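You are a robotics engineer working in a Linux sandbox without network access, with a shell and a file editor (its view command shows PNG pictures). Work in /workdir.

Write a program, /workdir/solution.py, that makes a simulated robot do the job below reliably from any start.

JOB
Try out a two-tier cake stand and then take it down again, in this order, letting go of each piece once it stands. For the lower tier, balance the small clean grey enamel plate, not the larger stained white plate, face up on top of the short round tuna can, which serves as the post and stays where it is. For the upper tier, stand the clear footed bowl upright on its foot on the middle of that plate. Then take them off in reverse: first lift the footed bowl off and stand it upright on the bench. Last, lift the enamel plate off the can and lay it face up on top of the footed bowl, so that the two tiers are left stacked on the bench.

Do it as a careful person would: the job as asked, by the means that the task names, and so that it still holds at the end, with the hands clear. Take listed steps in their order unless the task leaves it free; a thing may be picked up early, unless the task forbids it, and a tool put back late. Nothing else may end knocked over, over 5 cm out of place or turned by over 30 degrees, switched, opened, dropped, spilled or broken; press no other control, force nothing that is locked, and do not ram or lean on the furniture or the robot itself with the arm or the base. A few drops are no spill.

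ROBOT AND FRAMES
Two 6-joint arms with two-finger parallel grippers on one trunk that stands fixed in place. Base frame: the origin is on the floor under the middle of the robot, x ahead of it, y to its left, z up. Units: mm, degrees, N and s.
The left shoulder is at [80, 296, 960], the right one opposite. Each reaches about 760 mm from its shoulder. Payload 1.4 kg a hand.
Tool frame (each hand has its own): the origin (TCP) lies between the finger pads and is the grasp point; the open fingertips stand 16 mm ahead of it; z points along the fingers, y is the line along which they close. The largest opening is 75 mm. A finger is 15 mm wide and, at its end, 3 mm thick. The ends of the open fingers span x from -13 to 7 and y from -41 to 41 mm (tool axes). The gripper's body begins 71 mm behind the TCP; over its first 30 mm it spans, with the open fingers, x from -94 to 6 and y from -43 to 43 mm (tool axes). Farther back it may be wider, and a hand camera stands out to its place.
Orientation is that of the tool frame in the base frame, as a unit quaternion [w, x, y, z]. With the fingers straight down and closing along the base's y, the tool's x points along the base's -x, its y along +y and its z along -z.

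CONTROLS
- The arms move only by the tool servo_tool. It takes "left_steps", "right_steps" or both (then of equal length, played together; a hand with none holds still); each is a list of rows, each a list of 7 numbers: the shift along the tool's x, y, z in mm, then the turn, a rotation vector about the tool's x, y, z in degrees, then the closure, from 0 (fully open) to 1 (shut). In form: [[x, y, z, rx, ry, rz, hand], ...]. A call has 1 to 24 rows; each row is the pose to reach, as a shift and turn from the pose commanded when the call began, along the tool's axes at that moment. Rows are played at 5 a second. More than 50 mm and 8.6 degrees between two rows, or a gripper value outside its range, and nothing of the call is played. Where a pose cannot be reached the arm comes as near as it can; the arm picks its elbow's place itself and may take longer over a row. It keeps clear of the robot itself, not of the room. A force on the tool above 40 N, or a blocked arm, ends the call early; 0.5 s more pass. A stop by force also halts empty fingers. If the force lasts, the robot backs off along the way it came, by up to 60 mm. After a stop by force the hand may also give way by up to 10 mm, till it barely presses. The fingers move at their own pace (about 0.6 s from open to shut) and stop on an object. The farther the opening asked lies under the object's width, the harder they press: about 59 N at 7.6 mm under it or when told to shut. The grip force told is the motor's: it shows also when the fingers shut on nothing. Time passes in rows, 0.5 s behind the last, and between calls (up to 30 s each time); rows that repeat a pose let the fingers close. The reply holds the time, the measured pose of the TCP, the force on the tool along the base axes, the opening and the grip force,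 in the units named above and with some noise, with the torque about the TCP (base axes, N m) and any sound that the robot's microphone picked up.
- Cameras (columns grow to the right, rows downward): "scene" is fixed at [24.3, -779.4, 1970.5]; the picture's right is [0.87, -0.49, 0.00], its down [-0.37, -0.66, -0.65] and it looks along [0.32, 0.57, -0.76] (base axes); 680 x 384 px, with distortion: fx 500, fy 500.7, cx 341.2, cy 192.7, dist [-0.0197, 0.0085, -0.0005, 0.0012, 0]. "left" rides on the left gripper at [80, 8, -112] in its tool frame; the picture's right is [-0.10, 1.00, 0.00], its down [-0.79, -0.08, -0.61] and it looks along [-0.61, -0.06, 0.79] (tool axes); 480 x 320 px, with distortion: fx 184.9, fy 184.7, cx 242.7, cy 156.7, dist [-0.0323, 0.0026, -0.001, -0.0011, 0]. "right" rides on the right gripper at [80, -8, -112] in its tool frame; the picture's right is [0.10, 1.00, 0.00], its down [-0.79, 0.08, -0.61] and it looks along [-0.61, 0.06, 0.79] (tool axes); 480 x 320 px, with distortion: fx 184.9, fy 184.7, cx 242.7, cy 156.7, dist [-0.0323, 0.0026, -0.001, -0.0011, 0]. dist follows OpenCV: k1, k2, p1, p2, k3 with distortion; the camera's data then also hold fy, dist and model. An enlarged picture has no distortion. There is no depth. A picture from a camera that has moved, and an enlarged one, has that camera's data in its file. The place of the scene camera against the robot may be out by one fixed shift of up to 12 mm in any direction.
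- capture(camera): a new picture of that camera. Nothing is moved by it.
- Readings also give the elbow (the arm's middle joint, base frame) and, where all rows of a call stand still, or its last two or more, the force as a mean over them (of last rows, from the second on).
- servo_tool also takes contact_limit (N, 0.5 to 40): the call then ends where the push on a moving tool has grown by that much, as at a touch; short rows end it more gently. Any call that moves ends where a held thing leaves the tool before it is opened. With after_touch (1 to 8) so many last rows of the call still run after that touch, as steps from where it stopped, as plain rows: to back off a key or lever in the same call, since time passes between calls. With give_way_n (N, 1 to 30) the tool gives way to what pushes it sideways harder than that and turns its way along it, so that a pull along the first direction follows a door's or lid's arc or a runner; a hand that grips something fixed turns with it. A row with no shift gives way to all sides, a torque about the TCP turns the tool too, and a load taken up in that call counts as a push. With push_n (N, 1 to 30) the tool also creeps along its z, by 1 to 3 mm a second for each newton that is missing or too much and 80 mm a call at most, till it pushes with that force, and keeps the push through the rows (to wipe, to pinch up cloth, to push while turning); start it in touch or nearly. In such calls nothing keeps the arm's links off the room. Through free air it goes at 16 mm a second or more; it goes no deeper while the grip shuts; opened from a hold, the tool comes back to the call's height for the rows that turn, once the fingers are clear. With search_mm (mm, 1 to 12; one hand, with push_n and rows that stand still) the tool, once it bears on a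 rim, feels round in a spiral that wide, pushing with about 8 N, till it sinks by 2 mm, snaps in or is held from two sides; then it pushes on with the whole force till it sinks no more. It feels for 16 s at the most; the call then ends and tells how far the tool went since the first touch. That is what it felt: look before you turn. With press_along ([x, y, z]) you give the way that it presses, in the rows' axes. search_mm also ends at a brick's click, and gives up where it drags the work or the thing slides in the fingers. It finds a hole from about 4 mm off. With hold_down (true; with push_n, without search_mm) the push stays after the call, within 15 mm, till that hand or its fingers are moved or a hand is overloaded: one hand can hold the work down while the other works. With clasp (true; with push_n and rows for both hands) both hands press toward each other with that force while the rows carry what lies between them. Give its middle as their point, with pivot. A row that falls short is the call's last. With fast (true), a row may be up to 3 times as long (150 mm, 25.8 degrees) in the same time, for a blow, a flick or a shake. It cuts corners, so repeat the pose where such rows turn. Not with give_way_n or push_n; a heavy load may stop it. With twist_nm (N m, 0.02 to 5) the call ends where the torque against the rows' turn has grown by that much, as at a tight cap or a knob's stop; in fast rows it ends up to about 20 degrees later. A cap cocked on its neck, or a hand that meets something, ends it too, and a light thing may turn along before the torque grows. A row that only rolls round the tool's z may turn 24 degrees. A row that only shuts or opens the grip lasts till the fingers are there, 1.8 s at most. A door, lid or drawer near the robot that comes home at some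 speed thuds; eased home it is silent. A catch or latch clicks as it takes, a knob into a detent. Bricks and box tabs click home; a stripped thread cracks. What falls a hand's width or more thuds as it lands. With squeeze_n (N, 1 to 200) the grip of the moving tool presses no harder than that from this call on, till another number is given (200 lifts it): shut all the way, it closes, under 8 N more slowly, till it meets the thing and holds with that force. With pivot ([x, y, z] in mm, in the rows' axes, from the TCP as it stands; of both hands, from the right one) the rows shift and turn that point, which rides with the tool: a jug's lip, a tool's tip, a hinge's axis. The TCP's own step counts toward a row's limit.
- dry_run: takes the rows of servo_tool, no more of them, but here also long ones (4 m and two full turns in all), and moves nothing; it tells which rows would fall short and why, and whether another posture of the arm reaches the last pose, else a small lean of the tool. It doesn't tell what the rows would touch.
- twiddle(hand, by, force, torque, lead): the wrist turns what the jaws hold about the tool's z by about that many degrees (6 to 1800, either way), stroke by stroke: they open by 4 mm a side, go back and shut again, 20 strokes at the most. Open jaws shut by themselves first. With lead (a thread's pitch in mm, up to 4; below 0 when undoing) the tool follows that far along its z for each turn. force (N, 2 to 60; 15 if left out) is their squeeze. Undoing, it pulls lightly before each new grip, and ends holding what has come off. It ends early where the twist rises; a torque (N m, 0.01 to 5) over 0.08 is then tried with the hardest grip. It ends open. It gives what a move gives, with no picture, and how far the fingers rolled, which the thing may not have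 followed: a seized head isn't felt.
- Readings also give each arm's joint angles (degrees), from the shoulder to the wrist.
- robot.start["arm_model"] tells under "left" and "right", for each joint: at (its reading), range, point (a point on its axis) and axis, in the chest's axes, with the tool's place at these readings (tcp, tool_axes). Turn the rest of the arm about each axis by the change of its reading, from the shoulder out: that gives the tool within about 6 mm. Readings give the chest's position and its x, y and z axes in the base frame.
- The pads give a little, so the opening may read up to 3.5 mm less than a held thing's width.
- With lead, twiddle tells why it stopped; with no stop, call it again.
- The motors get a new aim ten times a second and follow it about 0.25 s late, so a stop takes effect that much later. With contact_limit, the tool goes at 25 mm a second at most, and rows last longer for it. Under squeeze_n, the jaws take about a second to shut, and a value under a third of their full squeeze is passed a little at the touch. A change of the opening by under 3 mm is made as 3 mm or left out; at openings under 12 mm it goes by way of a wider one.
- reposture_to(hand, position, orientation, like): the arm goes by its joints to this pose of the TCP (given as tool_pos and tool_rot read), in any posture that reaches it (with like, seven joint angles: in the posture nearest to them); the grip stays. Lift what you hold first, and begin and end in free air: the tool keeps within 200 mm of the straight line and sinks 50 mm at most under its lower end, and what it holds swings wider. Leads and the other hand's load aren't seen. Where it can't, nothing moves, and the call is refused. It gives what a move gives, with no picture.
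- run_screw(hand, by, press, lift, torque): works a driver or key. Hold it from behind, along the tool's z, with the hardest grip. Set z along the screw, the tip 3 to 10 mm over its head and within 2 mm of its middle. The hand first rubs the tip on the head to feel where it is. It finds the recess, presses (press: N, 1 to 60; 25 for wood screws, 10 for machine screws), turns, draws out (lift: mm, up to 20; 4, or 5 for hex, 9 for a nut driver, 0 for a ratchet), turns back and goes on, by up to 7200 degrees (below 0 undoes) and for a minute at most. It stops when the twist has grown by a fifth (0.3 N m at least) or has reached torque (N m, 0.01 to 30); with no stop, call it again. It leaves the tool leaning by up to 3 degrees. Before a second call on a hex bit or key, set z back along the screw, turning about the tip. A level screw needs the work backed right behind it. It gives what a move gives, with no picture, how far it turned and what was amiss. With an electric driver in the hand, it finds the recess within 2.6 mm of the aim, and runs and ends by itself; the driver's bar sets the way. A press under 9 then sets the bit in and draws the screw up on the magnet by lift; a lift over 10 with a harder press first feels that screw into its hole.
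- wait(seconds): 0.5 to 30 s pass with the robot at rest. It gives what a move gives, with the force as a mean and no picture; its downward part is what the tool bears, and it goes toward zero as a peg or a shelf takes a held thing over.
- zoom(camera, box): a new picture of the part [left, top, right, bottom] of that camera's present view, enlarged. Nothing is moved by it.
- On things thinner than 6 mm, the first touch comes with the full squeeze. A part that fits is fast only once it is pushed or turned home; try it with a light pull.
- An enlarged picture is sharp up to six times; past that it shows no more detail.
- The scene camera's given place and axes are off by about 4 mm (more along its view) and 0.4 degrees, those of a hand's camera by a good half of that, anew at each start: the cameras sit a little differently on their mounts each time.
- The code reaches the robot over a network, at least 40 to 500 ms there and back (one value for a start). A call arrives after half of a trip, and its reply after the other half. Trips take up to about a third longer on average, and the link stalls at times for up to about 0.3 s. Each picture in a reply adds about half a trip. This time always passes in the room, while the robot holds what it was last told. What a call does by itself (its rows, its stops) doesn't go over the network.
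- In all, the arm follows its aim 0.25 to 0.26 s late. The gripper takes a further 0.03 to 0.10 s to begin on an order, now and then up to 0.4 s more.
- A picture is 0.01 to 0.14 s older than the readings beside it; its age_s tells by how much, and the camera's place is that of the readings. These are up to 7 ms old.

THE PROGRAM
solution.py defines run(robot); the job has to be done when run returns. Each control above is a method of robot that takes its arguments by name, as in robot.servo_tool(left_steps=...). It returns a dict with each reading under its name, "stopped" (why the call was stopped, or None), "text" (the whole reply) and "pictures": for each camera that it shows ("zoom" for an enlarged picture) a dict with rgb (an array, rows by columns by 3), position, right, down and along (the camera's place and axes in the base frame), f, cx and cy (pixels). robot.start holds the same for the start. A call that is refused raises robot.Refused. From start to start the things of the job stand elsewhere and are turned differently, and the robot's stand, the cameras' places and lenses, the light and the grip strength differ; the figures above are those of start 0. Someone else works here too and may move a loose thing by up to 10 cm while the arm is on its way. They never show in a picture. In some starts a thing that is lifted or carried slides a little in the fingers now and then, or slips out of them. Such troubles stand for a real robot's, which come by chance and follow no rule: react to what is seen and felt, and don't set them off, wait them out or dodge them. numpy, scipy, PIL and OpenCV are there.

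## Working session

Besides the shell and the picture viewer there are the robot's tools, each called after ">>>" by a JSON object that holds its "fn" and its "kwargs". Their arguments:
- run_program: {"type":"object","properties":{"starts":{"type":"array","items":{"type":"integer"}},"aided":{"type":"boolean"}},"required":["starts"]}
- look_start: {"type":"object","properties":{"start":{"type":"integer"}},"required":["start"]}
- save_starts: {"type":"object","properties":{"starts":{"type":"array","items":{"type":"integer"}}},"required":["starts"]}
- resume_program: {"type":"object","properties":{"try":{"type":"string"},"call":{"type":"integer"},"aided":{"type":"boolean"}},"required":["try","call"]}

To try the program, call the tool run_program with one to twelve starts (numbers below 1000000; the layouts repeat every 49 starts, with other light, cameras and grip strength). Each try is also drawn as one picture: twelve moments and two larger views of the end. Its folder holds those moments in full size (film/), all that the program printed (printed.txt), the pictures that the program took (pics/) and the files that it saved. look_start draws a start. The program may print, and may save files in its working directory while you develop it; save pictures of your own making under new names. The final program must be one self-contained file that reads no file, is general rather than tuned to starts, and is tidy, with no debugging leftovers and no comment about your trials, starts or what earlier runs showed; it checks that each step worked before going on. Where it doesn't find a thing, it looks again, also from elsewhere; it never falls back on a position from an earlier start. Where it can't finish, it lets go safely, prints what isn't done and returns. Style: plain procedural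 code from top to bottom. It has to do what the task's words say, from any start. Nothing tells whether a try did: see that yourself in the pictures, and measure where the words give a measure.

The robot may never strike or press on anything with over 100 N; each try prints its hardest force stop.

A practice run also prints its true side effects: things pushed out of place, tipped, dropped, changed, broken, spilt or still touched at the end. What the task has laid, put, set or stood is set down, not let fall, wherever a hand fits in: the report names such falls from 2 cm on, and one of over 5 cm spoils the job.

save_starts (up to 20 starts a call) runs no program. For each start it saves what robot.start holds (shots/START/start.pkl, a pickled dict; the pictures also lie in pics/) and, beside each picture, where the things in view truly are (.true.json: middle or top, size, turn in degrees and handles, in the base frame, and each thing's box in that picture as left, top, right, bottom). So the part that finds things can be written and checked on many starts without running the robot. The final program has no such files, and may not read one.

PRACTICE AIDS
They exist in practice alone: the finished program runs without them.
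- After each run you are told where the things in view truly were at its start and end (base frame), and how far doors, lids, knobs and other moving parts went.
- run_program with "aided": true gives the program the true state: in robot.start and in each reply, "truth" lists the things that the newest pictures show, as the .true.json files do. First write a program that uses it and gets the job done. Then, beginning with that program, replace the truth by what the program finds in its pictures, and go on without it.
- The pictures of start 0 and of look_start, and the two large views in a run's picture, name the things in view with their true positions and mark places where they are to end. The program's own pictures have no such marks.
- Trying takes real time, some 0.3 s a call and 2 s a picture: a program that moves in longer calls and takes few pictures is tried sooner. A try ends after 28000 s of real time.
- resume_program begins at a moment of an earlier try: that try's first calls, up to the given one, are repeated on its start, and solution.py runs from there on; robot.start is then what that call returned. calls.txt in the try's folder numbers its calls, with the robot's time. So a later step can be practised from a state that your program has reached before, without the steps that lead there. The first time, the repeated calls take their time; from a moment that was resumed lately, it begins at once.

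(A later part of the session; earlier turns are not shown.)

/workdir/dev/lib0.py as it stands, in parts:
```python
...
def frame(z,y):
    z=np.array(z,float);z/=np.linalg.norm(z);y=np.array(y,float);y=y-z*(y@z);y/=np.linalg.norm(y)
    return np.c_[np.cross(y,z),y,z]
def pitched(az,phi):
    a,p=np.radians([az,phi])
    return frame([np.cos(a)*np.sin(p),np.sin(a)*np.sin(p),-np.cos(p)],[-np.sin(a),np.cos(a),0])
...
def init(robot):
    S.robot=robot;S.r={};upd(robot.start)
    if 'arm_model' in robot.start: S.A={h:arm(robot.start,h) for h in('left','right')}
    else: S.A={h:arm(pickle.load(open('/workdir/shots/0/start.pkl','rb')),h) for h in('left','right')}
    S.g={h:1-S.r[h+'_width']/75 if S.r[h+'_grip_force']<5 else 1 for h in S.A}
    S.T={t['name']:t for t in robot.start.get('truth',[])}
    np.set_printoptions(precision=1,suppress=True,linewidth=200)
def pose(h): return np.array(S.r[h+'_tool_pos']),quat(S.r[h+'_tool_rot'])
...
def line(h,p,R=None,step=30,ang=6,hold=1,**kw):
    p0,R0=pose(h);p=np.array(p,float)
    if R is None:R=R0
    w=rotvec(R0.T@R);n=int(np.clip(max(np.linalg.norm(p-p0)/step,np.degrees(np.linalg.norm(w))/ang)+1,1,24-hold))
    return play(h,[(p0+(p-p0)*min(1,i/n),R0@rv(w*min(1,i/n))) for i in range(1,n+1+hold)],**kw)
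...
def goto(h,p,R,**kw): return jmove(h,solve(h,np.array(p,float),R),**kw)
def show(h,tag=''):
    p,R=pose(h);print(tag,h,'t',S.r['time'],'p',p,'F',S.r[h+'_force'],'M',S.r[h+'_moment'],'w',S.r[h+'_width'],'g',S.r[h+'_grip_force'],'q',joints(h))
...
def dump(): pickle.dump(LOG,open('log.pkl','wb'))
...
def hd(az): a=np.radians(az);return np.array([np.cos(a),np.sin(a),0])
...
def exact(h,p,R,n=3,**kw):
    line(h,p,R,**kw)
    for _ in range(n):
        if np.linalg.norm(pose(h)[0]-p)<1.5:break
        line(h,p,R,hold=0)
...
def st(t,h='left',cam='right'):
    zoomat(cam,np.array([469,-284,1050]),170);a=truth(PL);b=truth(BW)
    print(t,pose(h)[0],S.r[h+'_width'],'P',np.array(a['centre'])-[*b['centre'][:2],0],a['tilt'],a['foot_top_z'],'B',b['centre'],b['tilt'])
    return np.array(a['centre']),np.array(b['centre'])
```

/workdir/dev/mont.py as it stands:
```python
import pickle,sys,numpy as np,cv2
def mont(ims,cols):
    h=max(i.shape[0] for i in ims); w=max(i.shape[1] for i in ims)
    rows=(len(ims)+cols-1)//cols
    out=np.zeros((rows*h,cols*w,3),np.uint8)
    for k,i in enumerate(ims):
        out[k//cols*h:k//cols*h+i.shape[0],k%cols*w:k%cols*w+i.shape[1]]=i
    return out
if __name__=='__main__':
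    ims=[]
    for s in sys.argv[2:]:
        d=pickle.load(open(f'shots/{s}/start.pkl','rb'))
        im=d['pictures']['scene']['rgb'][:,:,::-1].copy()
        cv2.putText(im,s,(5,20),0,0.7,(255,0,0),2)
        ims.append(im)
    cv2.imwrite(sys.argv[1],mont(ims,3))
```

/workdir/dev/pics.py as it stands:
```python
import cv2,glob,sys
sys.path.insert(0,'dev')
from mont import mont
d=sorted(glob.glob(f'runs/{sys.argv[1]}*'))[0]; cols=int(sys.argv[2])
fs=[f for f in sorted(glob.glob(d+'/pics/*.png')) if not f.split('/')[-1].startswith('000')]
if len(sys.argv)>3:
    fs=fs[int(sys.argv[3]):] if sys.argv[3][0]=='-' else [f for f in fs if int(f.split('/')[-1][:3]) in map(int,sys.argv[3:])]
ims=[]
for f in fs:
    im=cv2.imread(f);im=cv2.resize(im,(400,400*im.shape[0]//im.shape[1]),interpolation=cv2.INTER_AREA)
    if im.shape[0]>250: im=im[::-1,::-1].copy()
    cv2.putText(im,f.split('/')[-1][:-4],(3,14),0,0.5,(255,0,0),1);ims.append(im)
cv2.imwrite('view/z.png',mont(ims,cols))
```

>>> {"fn": "resume_program", "kwargs": {"try": "013_start0", "call": 129, "aided": true}}

```text
start 0: the program ran to its end; ended at 128 s after 14 calls; force stops 0; side effects: none; picture: runs/014_start0/film.png
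truly, at the start (base frame, mm): enamel plate middle [454.0, 226.0, 913.0], turned -85.0 degrees; can of tuna middle [429.0, -18.0, 919.0], turned -30.0 degrees; footed trifle bowl middle [465.0, -284.0, 978.0], turned -39.0 degrees; tiled bench top [760.0, 20.0, 900.0], turned -90.0 degrees; cutlery drawer middle [586.0, -305.0, 746.0], slid to 0.1 (shut 0.0, open 380.0); towel drawer middle [586.0, 345.0, 746.0], slid to 0.0 (shut 0.0, open 380.0); mug middle [700.0, 320.0, 947.0], turned -120.0 degrees; mug middle [710.0, -280.0, 947.0], turned 110.0 degrees; cereal bowl middle [720.0, 100.0, 934.0], turned -90.0 degrees
truly, at the end (base frame, mm): enamel plate middle [466.0, -279.0, 1034.0], turned -140.0 degrees; can of tuna middle [429.0, -18.0, 919.0], turned -30.0 degrees; footed trifle bowl middle [469.0, -284.0, 978.0], turned -35.0 degrees; tiled bench top [760.0, 20.0, 900.0], turned -90.0 degrees; mug middle [710.0, -280.0, 947.0], turned 110.0 degrees; teaspoon middle [720.0, -100.0, 907.0], turned -5.0 degrees; cutlery drawer middle [586.0, -305.0, 746.0], slid to 0.1 (shut 0.0, open 380.0)
truly, parts that move: cutlery drawer slides from 0 (shut) to 380 (open) mm: 0.1 at the start, 0.1 to 0.1 on the way, 0.1 at the end; towel drawer slides from 0 (shut) to 380 (open) mm: 0 at the start, 0 to 0 on the way, 0 at the end
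open [ 422.9 -227.8 1083.2] 14.0 P [  -3.    5. 1033.] 23 [984.0, 1081.0] B [469.0, -284.0, 978.0] 0
back [ 420.9 -224.8 1091.2] 14.0 P [  -3.    5. 1033.] 25 [981.0, 1086.0] B [469.0, -284.0, 978.0] 0
back [ 418.8 -220.7 1096.9] 14.0 P [  -3.    5. 1034.] 26 [980.0, 1087.0] B [469.0, -284.0, 978.0] 0
back [ 416.5 -216.9 1101.8] 13.9 P [  -3.    5. 1034.] 26 [980.0, 1087.0] B [469.0, -284.0, 978.0] 0
back [ 413.9 -213.6 1106.1] 13.9 P [  -3.    5. 1034.] 26 [980.0, 1087.0] B [469.0, -284.0, 978.0] 0
back [ 410.7 -208.2 1108.6] 13.9 P [  -3.    5. 1034.] 26 [980.0, 1087.0] B [469.0, -284.0, 978.0] 0
back [ 394.6 -181.  1134.6] 13.9 P [  -3.    5. 1034.] 26 [980.0, 1087.0] B [469.0, -284.0, 978.0] 0
```

```bash
cd /workdir; python dev/pics.py 014 4
```

```text
(no output)
```

View /workdir/view/z.png

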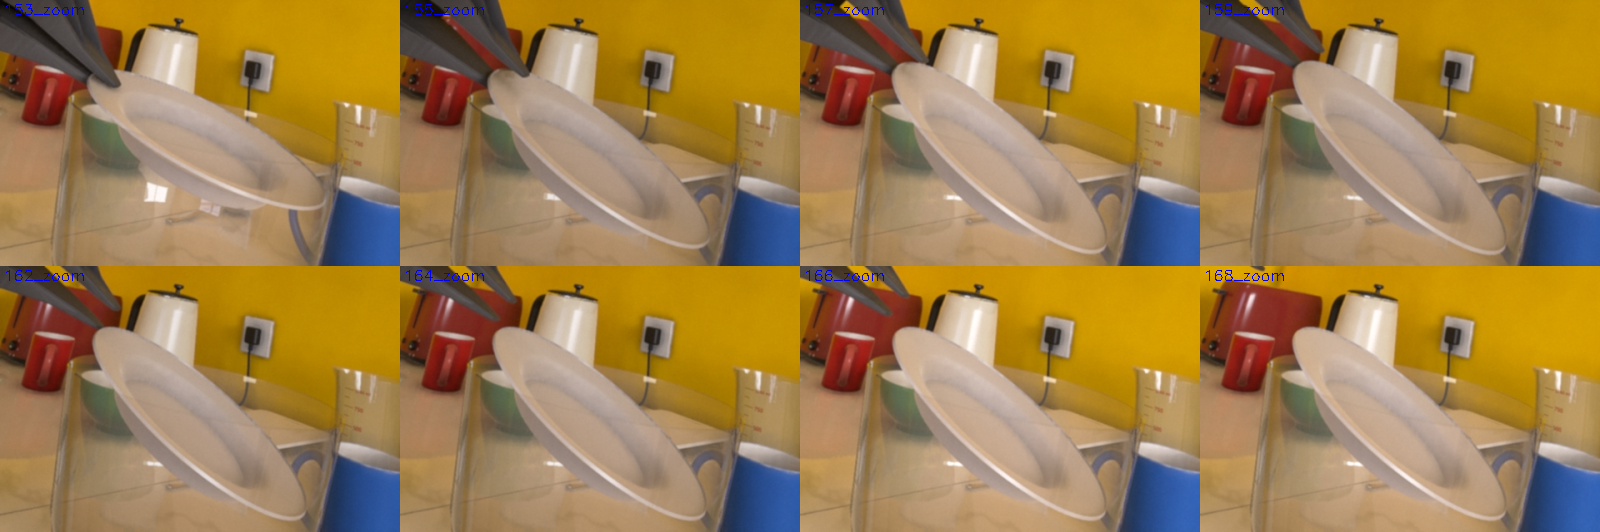

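```bash
cd /workdir; cat > dev/e1.py <<'E'
def run(robot):
    init(robot)
    B=np.array([469,-284,900.])
    h='left'
    line(h,pose(h)[0]-hd(-55)*110-Z*30)
    h='right'
    R=pitched(15,40);tip=R@[-3,0,16];u=hd(122)
    c=B+u*62
    goto(h,[330,-350,1190],pitched(0,50),g=1)
    goto(h,c+Z*205-tip,R)
    exact(h,c+Z*175-tip,R);st('over',h,'left')
    for k in range(10):
        line(h,np.r_[(c-tip)[:2],pose(h)[0][2]-5],R,hold=1);st('dn',h,'left')
    line(h,pose(h)[0]+Z*50,hold=1);st('up',h,'left')
    dump()
E
cat dev/lib0.py dev/e1.py > solution.py
```

```text
(no output)
```

>>> {"fn": "resume_program", "kwargs": {"try": "014_start0", "call": 143, "aided": true}}

```text
start 0: the program ran to its end; ended at 150 s after 28 calls; force stops 0; side effects: none; picture: runs/015_start0/film.png
truly, at the start (base frame, mm): enamel plate middle [454.0, 226.0, 913.0], turned -85.0 degrees; can of tuna middle [429.0, -18.0, 919.0], turned -30.0 degrees; footed trifle bowl middle [465.0, -284.0, 978.0], turned -39.0 degrees; tiled bench top [760.0, 20.0, 900.0], turned -90.0 degrees; cutlery drawer middle [586.0, -305.0, 746.0], slid to 0.1 (shut 0.0, open 380.0); towel drawer middle [586.0, 345.0, 746.0], slid to 0.0 (shut 0.0, open 380.0); mug middle [700.0, 320.0, 947.0], turned -120.0 degrees; mug middle [710.0, -280.0, 947.0], turned 110.0 degrees; cereal bowl middle [720.0, 100.0, 934.0], turned -90.0 degrees
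truly, at the end (base frame, mm): enamel plate middle [464.0, -275.0, 1029.0], turned -136.0 degrees; can of tuna middle [429.0, -18.0, 919.0], turned -30.0 degrees; footed trifle bowl middle [467.0, -279.0, 978.0], turned -32.0 degrees; tiled bench top [760.0, 20.0, 900.0], turned -90.0 degrees; mug middle [710.0, -280.0, 947.0], turned 110.0 degrees; cutlery drawer middle [586.0, -305.0, 746.0], slid to 0.1 (shut 0.0, open 380.0); teaspoon middle [720.0, -100.0, 907.0], turned -5.0 degrees
truly, parts that move: cutlery drawer slides from 0 (shut) to 380 (open) mm: 0.1 at the start, 0.1 to 0.1 on the way, 0.1 at the end; towel drawer slides from 0 (shut) to 380 (open) mm: 0 at the start, 0 to 0 on the way, 0 at the end
over [ 424.4 -234.7 1085.4] 0.0 P [  -3.    5. 1033.] 24 [983.0, 1083.0] B [469.0, -284.0, 978.0] 0
dn [ 423.  -235.8 1079.6] 0.0 P [  -3.    5. 1032.] 20 [987.0, 1077.0] B [469.0, -284.0, 978.0] 0
dn [ 424.1 -234.4 1077.6] 0.0 P [  -3.    5. 1032.] 19 [988.0, 1075.0] B [469.0, -284.0, 978.0] 0
dn [ 422.7 -233.5 1071.8] 0.0 P [  -3.    5. 1030.] 15 [993.0, 1067.0] B [469.0, -284.0, 978.0] 0
dn [ 424.6 -234.1 1067.5] 0.0 P [  -3.    4. 1030.] 12 [997.0, 1062.0] B [469.0, -284.0, 978.0] 0
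dn [ 427.1 -234.2 1066. ] 0.0 P [  -3.    4. 1029.] 12 [997.0, 1062.0] B [469.0, -284.0, 978.0] 0
dn [ 427.4 -235.3 1064.4] 0.0 P [  -3.    5. 1030.] 12 [998.0, 1061.0] B [469.0, -284.0, 979.0] 0
dn [ 424.6 -235.5 1062. ] 0.0 P [  -3.    5. 1030.] 11 [999.0, 1061.0] B [468.0, -283.0, 979.0] 1
dn [ 426.  -237.  1061.3] 0.0 P [  -2.    5. 1030.] 12 [999.0, 1061.0] B [468.0, -283.0, 979.0] 1
dn [ 425.2 -235.2 1061. ] 0.0 P [  -3.    5. 1030.] 11 [999.0, 1060.0] B [468.0, -283.0, 979.0] 1
dn [ 425.4 -234.6 1060.6] 0.0 P [  -3.    5. 1030.] 11 [999.0, 1060.0] B [468.0, -283.0, 979.0] 1
up [ 415.9 -234.6 1086. ] 0.0 P [  -3.    4. 1029.] 12 [997.0, 1061.0] B [467.0, -279.0, 978.0] 0
```

```bash
cd /workdir; ls; ls dev; cat dev/lib0.py
```

```text
dev
pics
runs
shots
solution.py
start0
view
e1.py
kin.py
lib0.py
mont.py
pics.py
t1.py
tab.py
vis.py
vz.py
import numpy as np, pickle
from scipy.spatial.transform import Rotation as Rot
def rv(v): return Rot.from_rotvec(np.asarray(v,float)).as_matrix()
def rotvec(R): return Rot.from_matrix(R).as_rotvec()
def quat(q): return Rot.from_quat([q[1],q[2],q[3],q[0]]).as_matrix()
J=[0,1,3,4,5,6]
def arm(start,h):
    m=start['arm_model'][h]; c=np.array(start['chest position'])
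    ax=np.array(m['axis'])[J]; ax/=np.linalg.norm(ax,axis=1)[:,None]
    K=np.array([[[0,-a[2],a[1]],[a[2],0,-a[0]],[-a[1],a[0],0]] for a in ax])
    u,_,vt=np.linalg.svd(np.array(m['tool_axes']).T)
    return dict(q0=np.array(m['at'])[J],lim=np.array(m['range'])[J],pt=np.array(m['point'])[J]+c,ax=ax,K=K,K2=K@K,tcp=np.array(m['tcp'])+c,R=u@vt)
def fk(A,q):
    R=np.eye(3);t=np.zeros(3);P=[];X=[]
    d=np.radians(q-A['q0'])
    for i in range(6):
        P.append(R@A['pt'][i]+t);X.append(R@A['ax'][i])
        R=R@(np.eye(3)+np.sin(d[i])*A['K'][i]+(1-np.cos(d[i]))*A['K2'][i])
        t=P[-1]-R@A['pt'][i]
    return R@A['tcp']+t,R@A['R'],np.array(P),np.array(X)
def ik(A,p,R,q,n=60):
    q=np.array(q,float)
    for _ in range(n):
        p1,R1,P,X=fk(A,q)
        e=np.r_[p-p1,200*rotvec(R@R1.T)]
        if np.abs(e).max()<0.05: break
        Jm=np.vstack([np.cross(X,p1-P).T,200*X.T])
        dq=np.linalg.solve(Jm.T@Jm+25*np.eye(6),Jm.T@e)
        dq*=min(1,0.4/np.abs(dq).max())
        q=np.clip(q+np.degrees(dq),A['lim'][:,0],A['lim'][:,1])
    return q,np.linalg.norm(e)
def frame(z,y):
    z=np.array(z,float);z/=np.linalg.norm(z);y=np.array(y,float);y=y-z*(y@z);y/=np.linalg.norm(y)
    return np.c_[np.cross(y,z),y,z]
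def pitched(az,phi):
    a,p=np.radians([az,phi])
    return frame([np.cos(a)*np.sin(p),np.sin(a)*np.sin(p),-np.cos(p)],[-np.sin(a),np.cos(a),0])
class S: pass
LOG=[]
def upd(r,tag=''):
    for k,v in r.items():
        if k.startswith(('left_','right_')) or k in('time','truth'): S.r[k]=v
    LOG.append((tag,{k:v for k,v in r.items() if k!='pictures'},{c:{a:b for a,b in p.items() if a!='rgb'} for c,p in r.get('pictures',{}).items()}))
    return r
def init(robot):
    S.robot=robot;S.r={};upd(robot.start)
    if 'arm_model' in robot.start: S.A={h:arm(robot.start,h) for h in('left','right')}
    else: S.A={h:arm(pickle.load(open('/workdir/shots/0/start.pkl','rb')),h) for h in('left','right')}
    S.g={h:1-S.r[h+'_width']/75 if S.r[h+'_grip_force']<5 else 1 for h in S.A}
    S.T={t['name']:t for t in robot.start.get('truth',[])}
    np.set_printoptions(precision=1,suppress=True,linewidth=200)
def pose(h): return np.array(S.r[h+'_tool_pos']),quat(S.r[h+'_tool_rot'])
def joints(h): return np.array(S.r[h+'_joint angles'])[J]
def play(h,poses,ref=None,g=None,**kw):
    p0,R0=ref or pose(h)
    if g is not None: S.g[h]=g
    rows=[[*map(float,R0.T@(p-p0)),*map(float,np.degrees(rotvec(R0.T@R))),float(np.clip(S.g[h],0,1))] for p,R in poses]
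    r=upd(S.robot.servo_tool(**{h+'_steps':rows},**kw),h)
    if r['stopped']: print('STOP',r['stopped'])
    return r
def line(h,p,R=None,step=30,ang=6,hold=1,**kw):
    p0,R0=pose(h);p=np.array(p,float)
    if R is None:R=R0
    w=rotvec(R0.T@R);n=int(np.clip(max(np.linalg.norm(p-p0)/step,np.degrees(np.linalg.norm(w))/ang)+1,1,24-hold))
    return play(h,[(p0+(p-p0)*min(1,i/n),R0@rv(w*min(1,i/n))) for i in range(1,n+1+hold)],**kw)
def solve(h,p,R):
    A=S.A[h];q0=joints(h)
    c=[ik(A,p,R,q) for q in(q0,[0,20,120,0,90,90],[0,20,120,0,90,-90],[0,20,120,0,90,0])]
    q,e=min(c,key=lambda x:(round(x[1]),np.abs(x[0]-q0).sum()))
    if e>1: print('IK fail',e,p)
    return q
def jmove(h,q,**kw):
    A=S.A[h];q0=joints(h)
    for n in range(1,80):
        ps=[fk(A,q0+(q-q0)*i/n)[:2] for i in range(n+1)]
        if all(np.linalg.norm(a[0]-b[0])<45 and np.degrees(np.linalg.norm(rotvec(a[1].T@b[1])))<8 for a,b in zip(ps,ps[1:])):break
    for i in range(0,n,23):
        seg=ps[i+1:i+24]
        r=play(h,seg+seg[-1:],ref=ps[i],**kw)
    return r
def goto(h,p,R,**kw): return jmove(h,solve(h,np.array(p,float),R),**kw)
def show(h,tag=''):
    p,R=pose(h);print(tag,h,'t',S.r['time'],'p',p,'F',S.r[h+'_force'],'M',S.r[h+'_moment'],'w',S.r[h+'_width'],'g',S.r[h+'_grip_force'],'q',joints(h))
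def proj(pic,P):
    c=np.asarray(P,float)-pic['position'];z=c@pic['along']
    return np.stack([pic['cx']+pic['f']*(c@pic['right'])/z,pic['cy']+pic['f']*(c@pic['down'])/z],-1),z
def campose(h):
    p,R=pose(h);s=1 if h=='left' else -1
    return dict(position=p+R@[80,8*s,-112],right=R@[-.1*s,.995,0],down=R@[-.79,-.08*s,-.61],along=R@[-.61,-.06*s,.79],f=184.9,cx=242.7,cy=156.7)
def zoomat(cam,P,size):
    pic=S.robot.start['pictures']['scene'] if cam=='scene' else campose(cam)
    if cam=='scene' and 'scene' not in S.robot.start['pictures']: pic=S.scene
    W,H=(680,384) if cam=='scene' else (480,320)
    (u,v),z=proj(pic,P);hh=min(pic['f']*size/2/z,H/2-1);hw=min(hh*W/H,W/2-1)
    u=np.clip(u,hw,W-hw);v=np.clip(v,hh,H-hh)
    return upd(S.robot.zoom(camera=cam,box=[int(u-hw),int(v-hh),int(u+hw),int(v+hh)]),'zoom '+cam)
def lookpose(h,cam,az,phi):
    R=pitched(az,phi);return np.array(cam)-R@[80,8 if h=='left' else -8,-112],R
def truth(n):
    for t in S.r.get('truth',[]):
        if t['name']==n:S.T[n]=t
    return S.T[n]
def dump(): pickle.dump(LOG,open('log.pkl','wb'))
PL,CAN,BW='enamel plate','can of tuna','footed trifle bowl'
SG={'left':1,'right':-1}
def rise(h):
    p,R=pose(h);line(h,[p[0]-50,p[1],max(p[2],980)]);goto(h,[270,SG[h]*400,1180],pitched(SG[h]*25,50))
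def home(h): goto(h,[270,SG[h]*400,1180],pitched(SG[h]*25,50))
Z=np.array([0,0,1.])
def hd(az): a=np.radians(az);return np.array([np.cos(a),np.sin(a),0])
def plate_grip(base,az,sg,r=80,tilt=22):
    d=hd(az);t=np.radians(tilt)
    return np.array(base,float)-r*d+Z*(25-(83-r)*0.4),frame(d*np.cos(t)-Z*np.sin(t),Z*sg)
def bowl_grip(base,az,side,phi,depth=12):
    t=hd(az);u=hd(az+90*side);a=np.radians(8);w=Z*np.cos(a)+u*np.sin(a);m=u*np.cos(a)-Z*np.sin(a);p=np.radians(phi)
    return np.array(base,float)+u*87.3+Z*157-w*depth,frame(-w*np.cos(p)+t*np.sin(p),m*side)
def exact(h,p,R,n=3,**kw):
    line(h,p,R,**kw)
    for _ in range(n):
        if np.linalg.norm(pose(h)[0]-p)<1.5:break
        line(h,p,R,hold=0)
def grip(h,g,n=1,**kw): return play(h,[pose(h)]*n,g=g,**kw)
def cap(h): return upd(S.robot.capture(camera=h),'cap '+h)
def base(n):
    t=truth(n);return np.array([*t['centre'][:2],t['foot_top_z'][0]])
def tr(n): t=truth(n);print('   truth',n,t['centre'],'tilt',t['tilt'],t['foot_top_z'],'yaw',t['yaw'])
def st(t,h='left',cam='right'):
    zoomat(cam,np.array([469,-284,1050]),170);a=truth(PL);b=truth(BW)
    print(t,pose(h)[0],S.r[h+'_width'],'P',np.array(a['centre'])-[*b['centre'][:2],0],a['tilt'],a['foot_top_z'],'B',b['centre'],b['tilt'])
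    return np.array(a['centre']),np.array(b['centre'])
```

```bash
cd /workdir; cat dev/vis.py; cat dev/vz.py; cat dev/pics.py; cat dev/e1.py; nproc; free -g
```

```text
import numpy as np, cv2
UP=np.array([0,0,1.])
def unit(v):
    v=np.asarray(v,float);return v/np.linalg.norm(v,axis=-1,keepdims=True)
def project(pic,P):
    c=(P-pic['position'])@np.array([pic['right'],pic['down'],pic['along']]).T
    z=np.maximum(c[...,2],1.0);x=c[...,0]/z;y=c[...,1]/z
    if 'dist' in pic:
        k1,k2,p1,p2,_=pic['dist'];r=np.minimum(x*x+y*y,4);s=1+r*(k1+r*k2)
        x,y=x*s+2*p1*x*y+p2*(r+2*x*x),y*s+p1*(r+2*y*y)+2*p2*x*y
    return pic['cx']+pic['f']*x,pic['cy']+pic.get('fy',pic['f'])*y
# rings: (radius, height, thickness, side, from, to, samples); flank: profile of a straight wall
PLATE=dict(name='plate',radius=83,height=26,flank=[],rings=[(81.8,24.5,1.3,'out',0,180,72),(81.8,24.5,1.3,'in',0,60,16),(49.5,2,2,'out',0,50,12)])
CAN=dict(name='can',radius=42.5,height=38,flank=[(42,3),(42,35)],rings=[(41.5,37,1,'out',0,180,48),(41.5,1,1,'out',0,75,20)])
BOWL=dict(name='bowl',radius=89,height=157,flank=[(88.3,155),(77,78)],rings=[(87.5,157,0,'out',0,180,64),(63,76,14,'out',0,70,32),(55.5,1,0,'out',0,180,24)])
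NB=12
def edge_maps(pic):
    if 'edges' in pic: return pic['edges']
    img=np.log(pic['rgb'].astype(np.float32)+25)
    y,x=np.mgrid[-7:8,-7:8].astype(np.float32)
    g=[]
    for a in np.arange(NB)*np.pi/NB:
        al=x*np.cos(a)+y*np.sin(a);ac=y*np.cos(a)-x*np.sin(a)
        k=ac*np.exp(-ac**2/(2*0.9**2)-al**2/(2*3.0**2));k/=np.abs(k).sum()
        g.append(np.sqrt((cv2.filter2D(img,-1,k)**2).mean(2)))
    g=np.array(g)
    floor=np.percentile(g,25)*2+0.0005
    level=cv2.GaussianBlur(g.mean(0),(0,0),3)
    e=np.maximum(g-0.7*np.roll(g,NB//2,0),0)/(level+floor)
    e=np.tanh((e/2.0)**2)
    if 'hidden' in pic: e[:,pic['hidden']]=0.15
    e[:,:2]=e[:,-2:]=e[:,:,:2]=e[:,:,-2:]=0.15
    maps={0:np.array([cv2.GaussianBlur(m,(0,0),0.6) for m in e])}
    wide=np.maximum(e,0.8*np.maximum(np.roll(e,1,0),np.roll(e,-1,0)))
    for r in(1,3):
        disc=cv2.getStructuringElement(cv2.MORPH_ELLIPSE,(2*r+1,2*r+1))
        maps[r]=np.array([cv2.GaussianBlur(cv2.dilate(m,disc),(0,0),0.4+0.5*r) for m in wide])
    pic['edges']=maps
    return maps
def outline(shape,c,n,eye):
    c,n=np.atleast_2d(c),np.atleast_2d(n)
    v=eye-c;H=(v*n).sum(1,keepdims=True);a=v-H*n;D=np.linalg.norm(a,axis=1,keepdims=True);a=a/D
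    L=[];one=np.ones_like(D)
    for r,z,thick,side,lo,hi,k in shape['rings']:
        t=np.radians(lo+(hi-lo)*(np.arange(k//2)+0.5)/(k//2));t=np.r_[t,-t]*one
        dr,dz=D*np.cos(t)-r,H-z
        beta=np.arctan2(dz,dr)+np.arccos(np.clip(thick/np.hypot(dr,dz),0,1))*(-1 if side=='out' else 1)
        rr=r+thick*np.cos(beta)
        L.append((rr*np.cos(t),rr*np.sin(t),z+thick*np.sin(beta),-np.sin(t),np.cos(t),0*t))
    fl=shape['flank']
    for (r0,z0),(r1,z1) in zip(fl,fl[1:]):
        k=int(abs(z1-z0)/4);s=(np.arange(k)+0.5)/k
        r,z=r0+(r1-r0)*s,z0+(z1-z0)*s;m=(r1-r0)/(z1-z0)
        t=np.arccos(np.clip((r+m*(H-z))/D,-1,1))
        for t in(t,-t): L.append((r*np.cos(t),r*np.sin(t),z+0*t,m*np.cos(t),m*np.sin(t),1+0*t))
    L=[np.concatenate(x,1) for x in zip(*L)]
    F=np.stack([a,np.cross(n,a),n],1)
    return c[:,None]+np.stack(L[:3],-1)@F,np.stack(L[3:],-1)@F
def hand_mask(pic,p,R,w):
    m=np.zeros(pic['rgb'].shape[:2],np.uint8)
    parts=[[(x,s*y,z) for x in(7,-94) for s in(1,-1) for y in(43,) for z in(-68,-100)]]
    for s in(1,-1):
        parts.append([(x,s*(w/2+y),z) for x,y,z in((8,-1,17),(8,4,17),(-14,-1,17),(-14,4,17),(8,-1,-68),(8,21,-55),(8,21,-68),(-90,-1,-60),(-90,21,-60))])
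    for q in parts:
        u,v=project(pic,p+np.array(q)@R.T)
        cv2.fillConvexPoly(m,cv2.convexHull(np.c_[u,v].astype(np.int32)),1)
    return cv2.dilate(m,np.ones((7,7),np.uint8))>0
def support(pic,shape,c,n,level=0):
    P,T=outline(shape,c,n,pic['position'])
    u,v=project(pic,P);u2,v2=project(pic,P+0.5*T)
    o=np.round(np.arctan2(v2-v,u2-u)*NB/np.pi).astype(int)%NB
    m=edge_maps(pic)[level];h,w=m.shape[1:]
    u=np.clip(u,0,w-1.001);v=np.clip(v,0,h-1.001)
    i,j=v.astype(int),u.astype(int);fv,fu=v-i,u-j
    k=(o*h+i)*w+j;m=m.ravel()
    return (m[k]*(1-fu)+m[k+1]*fu)*(1-fv)+(m[k+w]*(1-fu)+m[k+w+1]*fu)*fv
def fit(pic,shape,c,n,shift,tilt,seed=0):
    rng=np.random.default_rng(seed)
    mid=shape['height']*0.6
    e1=unit(np.cross(n,[1,0.3,0]));e2=np.cross(n,e1)
    scale=np.r_[np.ones(3)*shift,np.radians([tilt,tilt])]
    def poses(x):
        x=x*scale;m=unit(n+x[:,3:4]*e1+x[:,4:5]*e2)
        return c+mid*n+x[:,:3]-mid*m,m
    def score(x,level): return support(pic,shape,*poses(x),level).mean(1)-0.003*(x**2).sum(1)
    x=rng.normal(size=(4000,5));s=score(x,3)
    best=None
    seeds=[]
    for i in np.argsort(-s)[:200]:
        if all(np.linalg.norm(x[i]-y)>0.8 for y in seeds):seeds.append(x[i])
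    for mean in seeds[:4]:
        cov=np.eye(5)*0.25**2
        for level in[3]*4+[1]*6+[0]*8:
            x=rng.multivariate_normal(mean,cov,150);x[0]=mean
            s=score(x,level);top=x[np.argsort(-s)[:20]]
            d=top-mean;cov=0.3*cov+0.7*d.T@d/20;mean=top.mean(0)
        q=score(mean[None],0)[0]
        if best is None or q>best[0]:best=q,mean
    cc,m=poses(best[1][None])
    return cc[0],m[0],support(pic,shape,cc,m).mean()
def overlay(pic,items,s=2):
    im=cv2.resize(pic['rgb'][:,:,::-1],None,fx=s,fy=s,interpolation=cv2.INTER_CUBIC)
    for shape,c,n in items:
        P,T=outline(shape,c,n,pic['position']);u,v=project(pic,P[0]);q=support(pic,shape,c,n)[0]
        for a,b,w in zip(u,v,q):
            if abs(a)<3000 and abs(b)<3000: cv2.circle(im,(int(((a+.5)*s-.5)*16),int(((b+.5)*s-.5)*16)),20,(0,200,0) if w>0.4 else (0,0,255),-1,cv2.LINE_AA,4)
    return im
import cv2,json,numpy as np,glob
def load(run,n):
    d=sorted(glob.glob(f'/workdir/runs/{run}*'))[0] if not run.startswith('/') else run
    f=glob.glob(f'{d}/pics/{n:03d}_*.png' if isinstance(n,int) else f'{d}/pics/{n}.png')[0]
    p={k:(np.array(v) if isinstance(v,list) else v) for k,v in json.load(open(f[:-4]+'.json')).items()}
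    p['rgb']=cv2.imread(f)[:,:,::-1].copy();return p
def project(p,P):
    c=np.asarray(P,float)-p['position'];z=c@p['along'];x=c@p['right']/z;y=c@p['down']/z
    if 'dist' in p:
        k1,k2,p1,p2,k3=p['dist'];r=x*x+y*y;s=1+r*(k1+r*(k2+r*k3))
        x,y=x*s+2*p1*x*y+p2*(r+2*x*x),y*s+p1*(r+2*y*y)+2*p2*x*y
    return np.stack([p['cx']+p['f']*x,p['cy']+p.get('fy',p['f'])*y],-1)
def upright(p,c,w,h,s,flat=True):
    a=np.array(c,float)-p['position']
    if flat:a[2]=0
    a/=np.linalg.norm(a);r=np.cross(a,[0,0,1]);r/=np.linalg.norm(r);u=np.cross(r,a)
    X,Y=np.meshgrid((np.arange(w*s)-w*s/2)/s,(h*s/2-np.arange(h*s))/s)
    uv=project(p,np.array(c)+X[...,None]*r+Y[...,None]*u).astype(np.float32)
    return cv2.remap(p['rgb'],uv[...,0],uv[...,1],cv2.INTER_CUBIC)
def grid(im,s,step=10):
    im=im.copy();h,w=im.shape[:2]
    for x in np.arange(w/2%(step*s),w,step*s):
        for y in np.arange(h/2%(step*s),h,step*s): cv2.circle(im,(int(x),int(y)),1,(0,0,255),-1)
    return im
import pickle,sys
from scipy.spatial.transform import Rotation as Rot
def loadlog(run):
    d=sorted(glob.glob(f'/workdir/runs/{run}*'))[0];L=pickle.load(open(d+'/log.pkl','rb'))
    return L
def withhand(run,n):
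    p=load(run,n);st={}
    for tag,r,pics in loadlog(run):
        st.update(r)
        for c,q in pics.items():
            if np.allclose(q['position'],p['position'],atol=0.06) and abs(q['f']-p['f'])<0.2 and abs(q['age_s']-p['age_s'])<1e-3:
                h=min(('left','right'),key=lambda h:np.linalg.norm(np.array(st[h+'_tool_pos'])-p['position']))
                w=st[h+'_tool_rot'];p['hand']=(np.array(st[h+'_tool_pos']),Rot.from_quat([*w[1:],w[0]]).as_matrix(),st[h+'_width']);p['truth']={t['name']:t for t in st.get('truth',[])}
                return p
    raise KeyError
import cv2,glob,sys
sys.path.insert(0,'dev')
from mont import mont
d=sorted(glob.glob(f'runs/{sys.argv[1]}*'))[0]; cols=int(sys.argv[2])
fs=[f for f in sorted(glob.glob(d+'/pics/*.png')) if not f.split('/')[-1].startswith('000')]
if len(sys.argv)>3:
    fs=fs[int(sys.argv[3]):] if sys.argv[3][0]=='-' else [f for f in fs if int(f.split('/')[-1][:3]) in map(int,sys.argv[3:])]
ims=[]
for f in fs:
    im=cv2.imread(f);im=cv2.resize(im,(400,400*im.shape[0]//im.shape[1]),interpolation=cv2.INTER_AREA)
    if im.shape[0]>250: im=im[::-1,::-1].copy()
    cv2.putText(im,f.split('/')[-1][:-4],(3,14),0,0.5,(255,0,0),1);ims.append(im)
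cv2.imwrite('view/z.png',mont(ims,cols))
def run(robot):
    init(robot)
    B=np.array([469,-284,900.])
    h='left'
    line(h,pose(h)[0]-hd(-55)*110-Z*30)
    h='right'
    R=pitched(15,40);tip=R@[-3,0,16];u=hd(122)
    c=B+u*62
    goto(h,[330,-350,1190],pitched(0,50),g=1)
    goto(h,c+Z*205-tip,R)
    exact(h,c+Z*175-tip,R);st('over',h,'left')
    for k in range(10):
        line(h,np.r_[(c-tip)[:2],pose(h)[0][2]-5],R,hold=1);st('dn',h,'left')
    line(h,pose(h)[0]+Z*50,hold=1);st('up',h,'left')
    dump()
2
               total        used        free      shared  buff/cache   available
Mem:               3           0           3           0           0           3
Swap:              0           0           0
```

```bash
cd /workdir; ls runs; ls runs/009_start0 runs/009_start0/film; cat shots/0/pics/000_scene.true.json 2>/dev/null | head -60 || ls shots/0
```

```text
002_start1
005_start3
005_start49
006_start0
007_start0
008_start0
009_start0
010_start0
011_start0
012_start0
013_start0
014_start0
015_start0
runs/009_start0:
calls.txt
film
film.png
log.pkl
pics
printed.txt
solution.py

runs/009_start0/film:
00_0s.png
01_11s.png
02_16s.png
03_29s.png
04_35s.png
05_49s.png
06_54s.png
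07_66s.png
08_73s.png
09_84s.png
10_89s.png
11_95s.png
{"time_s": 0.0, "things": [{"name": "enamel plate", "centre": [454.0, 226.0, 913.0], "size": [166.0, 166.0, 26.0], "yaw": -85.0, "tilt": 0, "foot_top_z": [900.0, 926.0], "box": [281, 125, 330, 165]}, {"name": "can of tuna", "centre": [429.0, -18.0, 919.0], "size": [85.0, 85.0, 38.0], "yaw": -30.0, "tilt": 0, "foot_top_z": [900.0, 938.0], "box": [318, 187, 350, 220]}, {"name": "footed trifle bowl", "centre": [465.0, -284.0, 978.0], "size": [179.0, 175.0, 157.0], "yaw": -39.0, "tilt": 0, "foot_top_z": [900.0, 1057.0], "box": [366, 207, 447, 280]}, {"name": "tiled bench", "top": [760.0, 20.0, 900.0], "size": [1360.0, 740.0], "yaw": -90.0}, {"name": "cutlery drawer", "centre": [586.0, -305.0, 746.0], "handles": [[365.0, -305.0, 774.0]], "moves": "slides", "axis": [-1.0, 0.0, 0.0], "now": 0.1, "shut_open": [0.0, 380.0], "box": [322, 233, 426, 389]}, {"name": "towel drawer", "centre": [586.0, 345.0, 746.0], "handles": [[365.0, 345.0, 774.0]], "moves": "slides", "axis": [-1.0, 0.0, 0.0], "now": 0.0, "shut_open": [0.0, 380.0], "box": [237, 107, 320, 241]}, {"name": "mug", "centre": [700.0, 320.0, 947.0], "size": [116.0, 78.0, 95.0], "yaw": -120.0, "tilt": 0, "foot_top_z": [900.0, 995.0], "handles": [[673.0, 274.0, 955.0]], "box": [344, 72, 370, 110]}, {"name": "mug", "centre": [710.0, -280.0, 947.0], "size": [116.0, 78.0, 95.0], "yaw": 110.0, "tilt": 0, "foot_top_z": [900.0, 995.0], "handles": [[692.0, -230.0, 955.0]], "box": [461, 202, 508, 248]}, {"name": "cereal bowl", "centre": [720.0, 100.0, 934.0], "size": [150.0, 148.0, 68.0], "yaw": -90.0, "tilt": 0, "foot_top_z": [900.0, 968.0], "box": [376, 111, 426, 152]}]}
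```

View /workdir/start0/pics/000_scene.png

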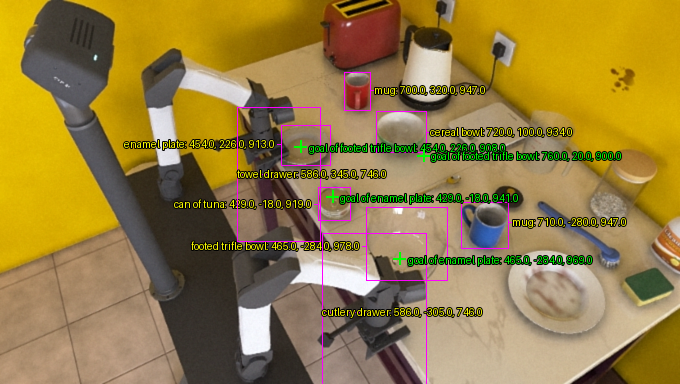

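```bash
cd /workdir; tail -15 runs/010_start0/printed.txt; tail -30 runs/011_start0/printed.txt
cat > dev/e1.py <<'E'
def run(robot):
    init(robot)
    h='left';az=-57;d=hd(az)
    P,B=st('start');B[2]=900
    R0=pose(h)[1];sg=np.sign(R0[2,1])
    R=frame(d,Z*sg)
    line(h,pose(h)[0]+Z*60,g=1)
    p=B-d*78+Z*195
    exact(h,p-d*30,R);exact(h,p,R);st('over')
    for k in range(8):
        line(h,np.r_[p[:2],pose(h)[0][2]-6],R,hold=1);st('dn');show(h)
        if pose(h)[0][2]<1058:break
    for k in range(4):
        line(h,pose(h)[0]+d*7-Z*5,R,hold=1);st('in');show(h)
    line(h,pose(h)[0]+Z*50,hold=1);st('up')
    dump()
E
cat dev/lib0.py dev/e1.py > solution.py
```

```text
back left t 98.3 p [ 418.9 -215.1 1076.3] F [3.6, -8.1, 0.7] M [0.1, 0.1, 0.02] w 11.3 g 2.2 q [ 60.5  29.8  83.5  -6.4  95.2 -88.1]
   truth enamel plate [468.0, -275.0, 1032.0] tilt 23 [975.0, 1089.0] yaw -143.0
   truth footed trifle bowl [469.0, -283.0, 979.0] tilt 0 [900.0, 1057.0] yaw -35.0
back left t 99.5 p [ 414.2 -207.9 1083.1] F [3.9, -4.4, 0.5] M [0.05, 0.04, 0.02] w 11.0 g 0.5 q [ 60.5  27.6  85.7  -6.7  95.2 -88.1]
   truth enamel plate [468.0, -274.0, 1032.0] tilt 23 [975.0, 1090.0] yaw -143.0
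   truth footed trifle bowl [469.0, -283.0, 978.0] tilt 0 [900.0, 1057.0] yaw -35.0
back left t 100.7 p [ 409.6 -202.  1086.8] F [5.6, -8.0, 0.4] M [0.09, 0.08, 0.02] w 10.9 g 0.0 q [ 60.7  25.8  87.8  -7.2  95.2 -88.1]
   truth enamel plate [468.0, -274.0, 1032.0] tilt 23 [975.0, 1089.0] yaw -143.0
   truth footed trifle bowl [469.0, -283.0, 978.0] tilt 0 [900.0, 1057.0] yaw -35.0
back left t 102.0 p [ 388.1 -169.8 1101.1] F [2.8, -3.3, 0.8] M [0.04, 0.04, -0.04] w 10.9 g 0.0 q [ 61.1  16.8  97.3  -7.9  95.7 -88.1]
   truth enamel plate [468.0, -274.0, 1032.0] tilt 23 [975.0, 1089.0] yaw -143.0
   truth footed trifle bowl [469.0, -283.0, 978.0] tilt 0 [900.0, 1057.0] yaw -35.0
w left t 105.8 p [ 387.9 -169.8 1101. ] F [2.5, -4.2, 1.1] M [0.05, 0.08, -0.04] w 10.9 g 0.1 q [ 61.1  16.8  97.3  -7.9  95.7 -88.1]
   truth enamel plate [468.0, -274.0, 1032.0] tilt 23 [975.0, 1089.0] yaw -143.0
   truth footed trifle bowl [469.0, -283.0, 978.0] tilt 0 [900.0, 1057.0] yaw -35.0
dn [ 438.  -222.4 1079.4] [2.6, 0.6, 2.6]
   truth enamel plate [468.0, -274.0, 1032.0] tilt 22 [977.0, 1087.0] yaw -143.0
      B [469.0, -283.0, 978.0] 0
dn [ 438.1 -222.3 1074.3] [2.8, 0.5, 3.0]
   truth enamel plate [468.0, -274.0, 1031.0] tilt 19 [981.0, 1081.0] yaw -143.0
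      B [469.0, -283.0, 978.0] 0
dn [ 440.4 -222.6 1072.9] [3.5, -0.2, 2.6]
   truth enamel plate [468.0, -275.0, 1031.0] tilt 19 [982.0, 1080.0] yaw -143.0
      B [469.0, -282.0, 978.0] 0
dn [ 441.8 -223.1 1068.6] [0.5, -2.0, 0.7]
   truth enamel plate [467.0, -273.0, 1031.0] tilt 18 [984.0, 1079.0] yaw -142.0
      B [468.0, -282.0, 979.0] 1
dn [ 442.3 -223.5 1064.9] [3.2, 0.4, 3.7]
   truth enamel plate [467.0, -275.0, 1030.0] tilt 14 [990.0, 1070.0] yaw -142.0
      B [468.0, -282.0, 979.0] 0
dn [ 443.  -223.5 1063.9] [2.6, 0.2, 4.1]
   truth enamel plate [465.0, -276.0, 1029.0] tilt 14 [990.0, 1069.0] yaw -145.0
      B [466.0, -282.0, 978.0] 0
dn [ 442.9 -223.3 1062.7] [1.6, -0.4, 5.2]
   truth enamel plate [465.0, -276.0, 1029.0] tilt 14 [991.0, 1068.0] yaw -145.0
      B [466.0, -282.0, 979.0] 0
dn [ 442.9 -223.3 1062.2] [1.0, -0.4, 5.2]
   truth enamel plate [465.0, -276.0, 1029.0] tilt 14 [991.0, 1067.0] yaw -145.0
      B [466.0, -282.0, 978.0] 0
dn [ 444.3 -222.3 1061.6] [1.3, -0.8, 6.3]
   truth enamel plate [465.0, -275.0, 1029.0] tilt 13 [991.0, 1067.0] yaw -146.0
      B [466.0, -281.0, 979.0] 0
up [ 438.9 -223.4 1090.5] [-1.9, -0.9, -2.5]
   truth enamel plate [465.0, -275.0, 1029.0] tilt 13 [991.0, 1067.0] yaw -146.0
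      B [466.0, -281.0, 978.0] 0
```

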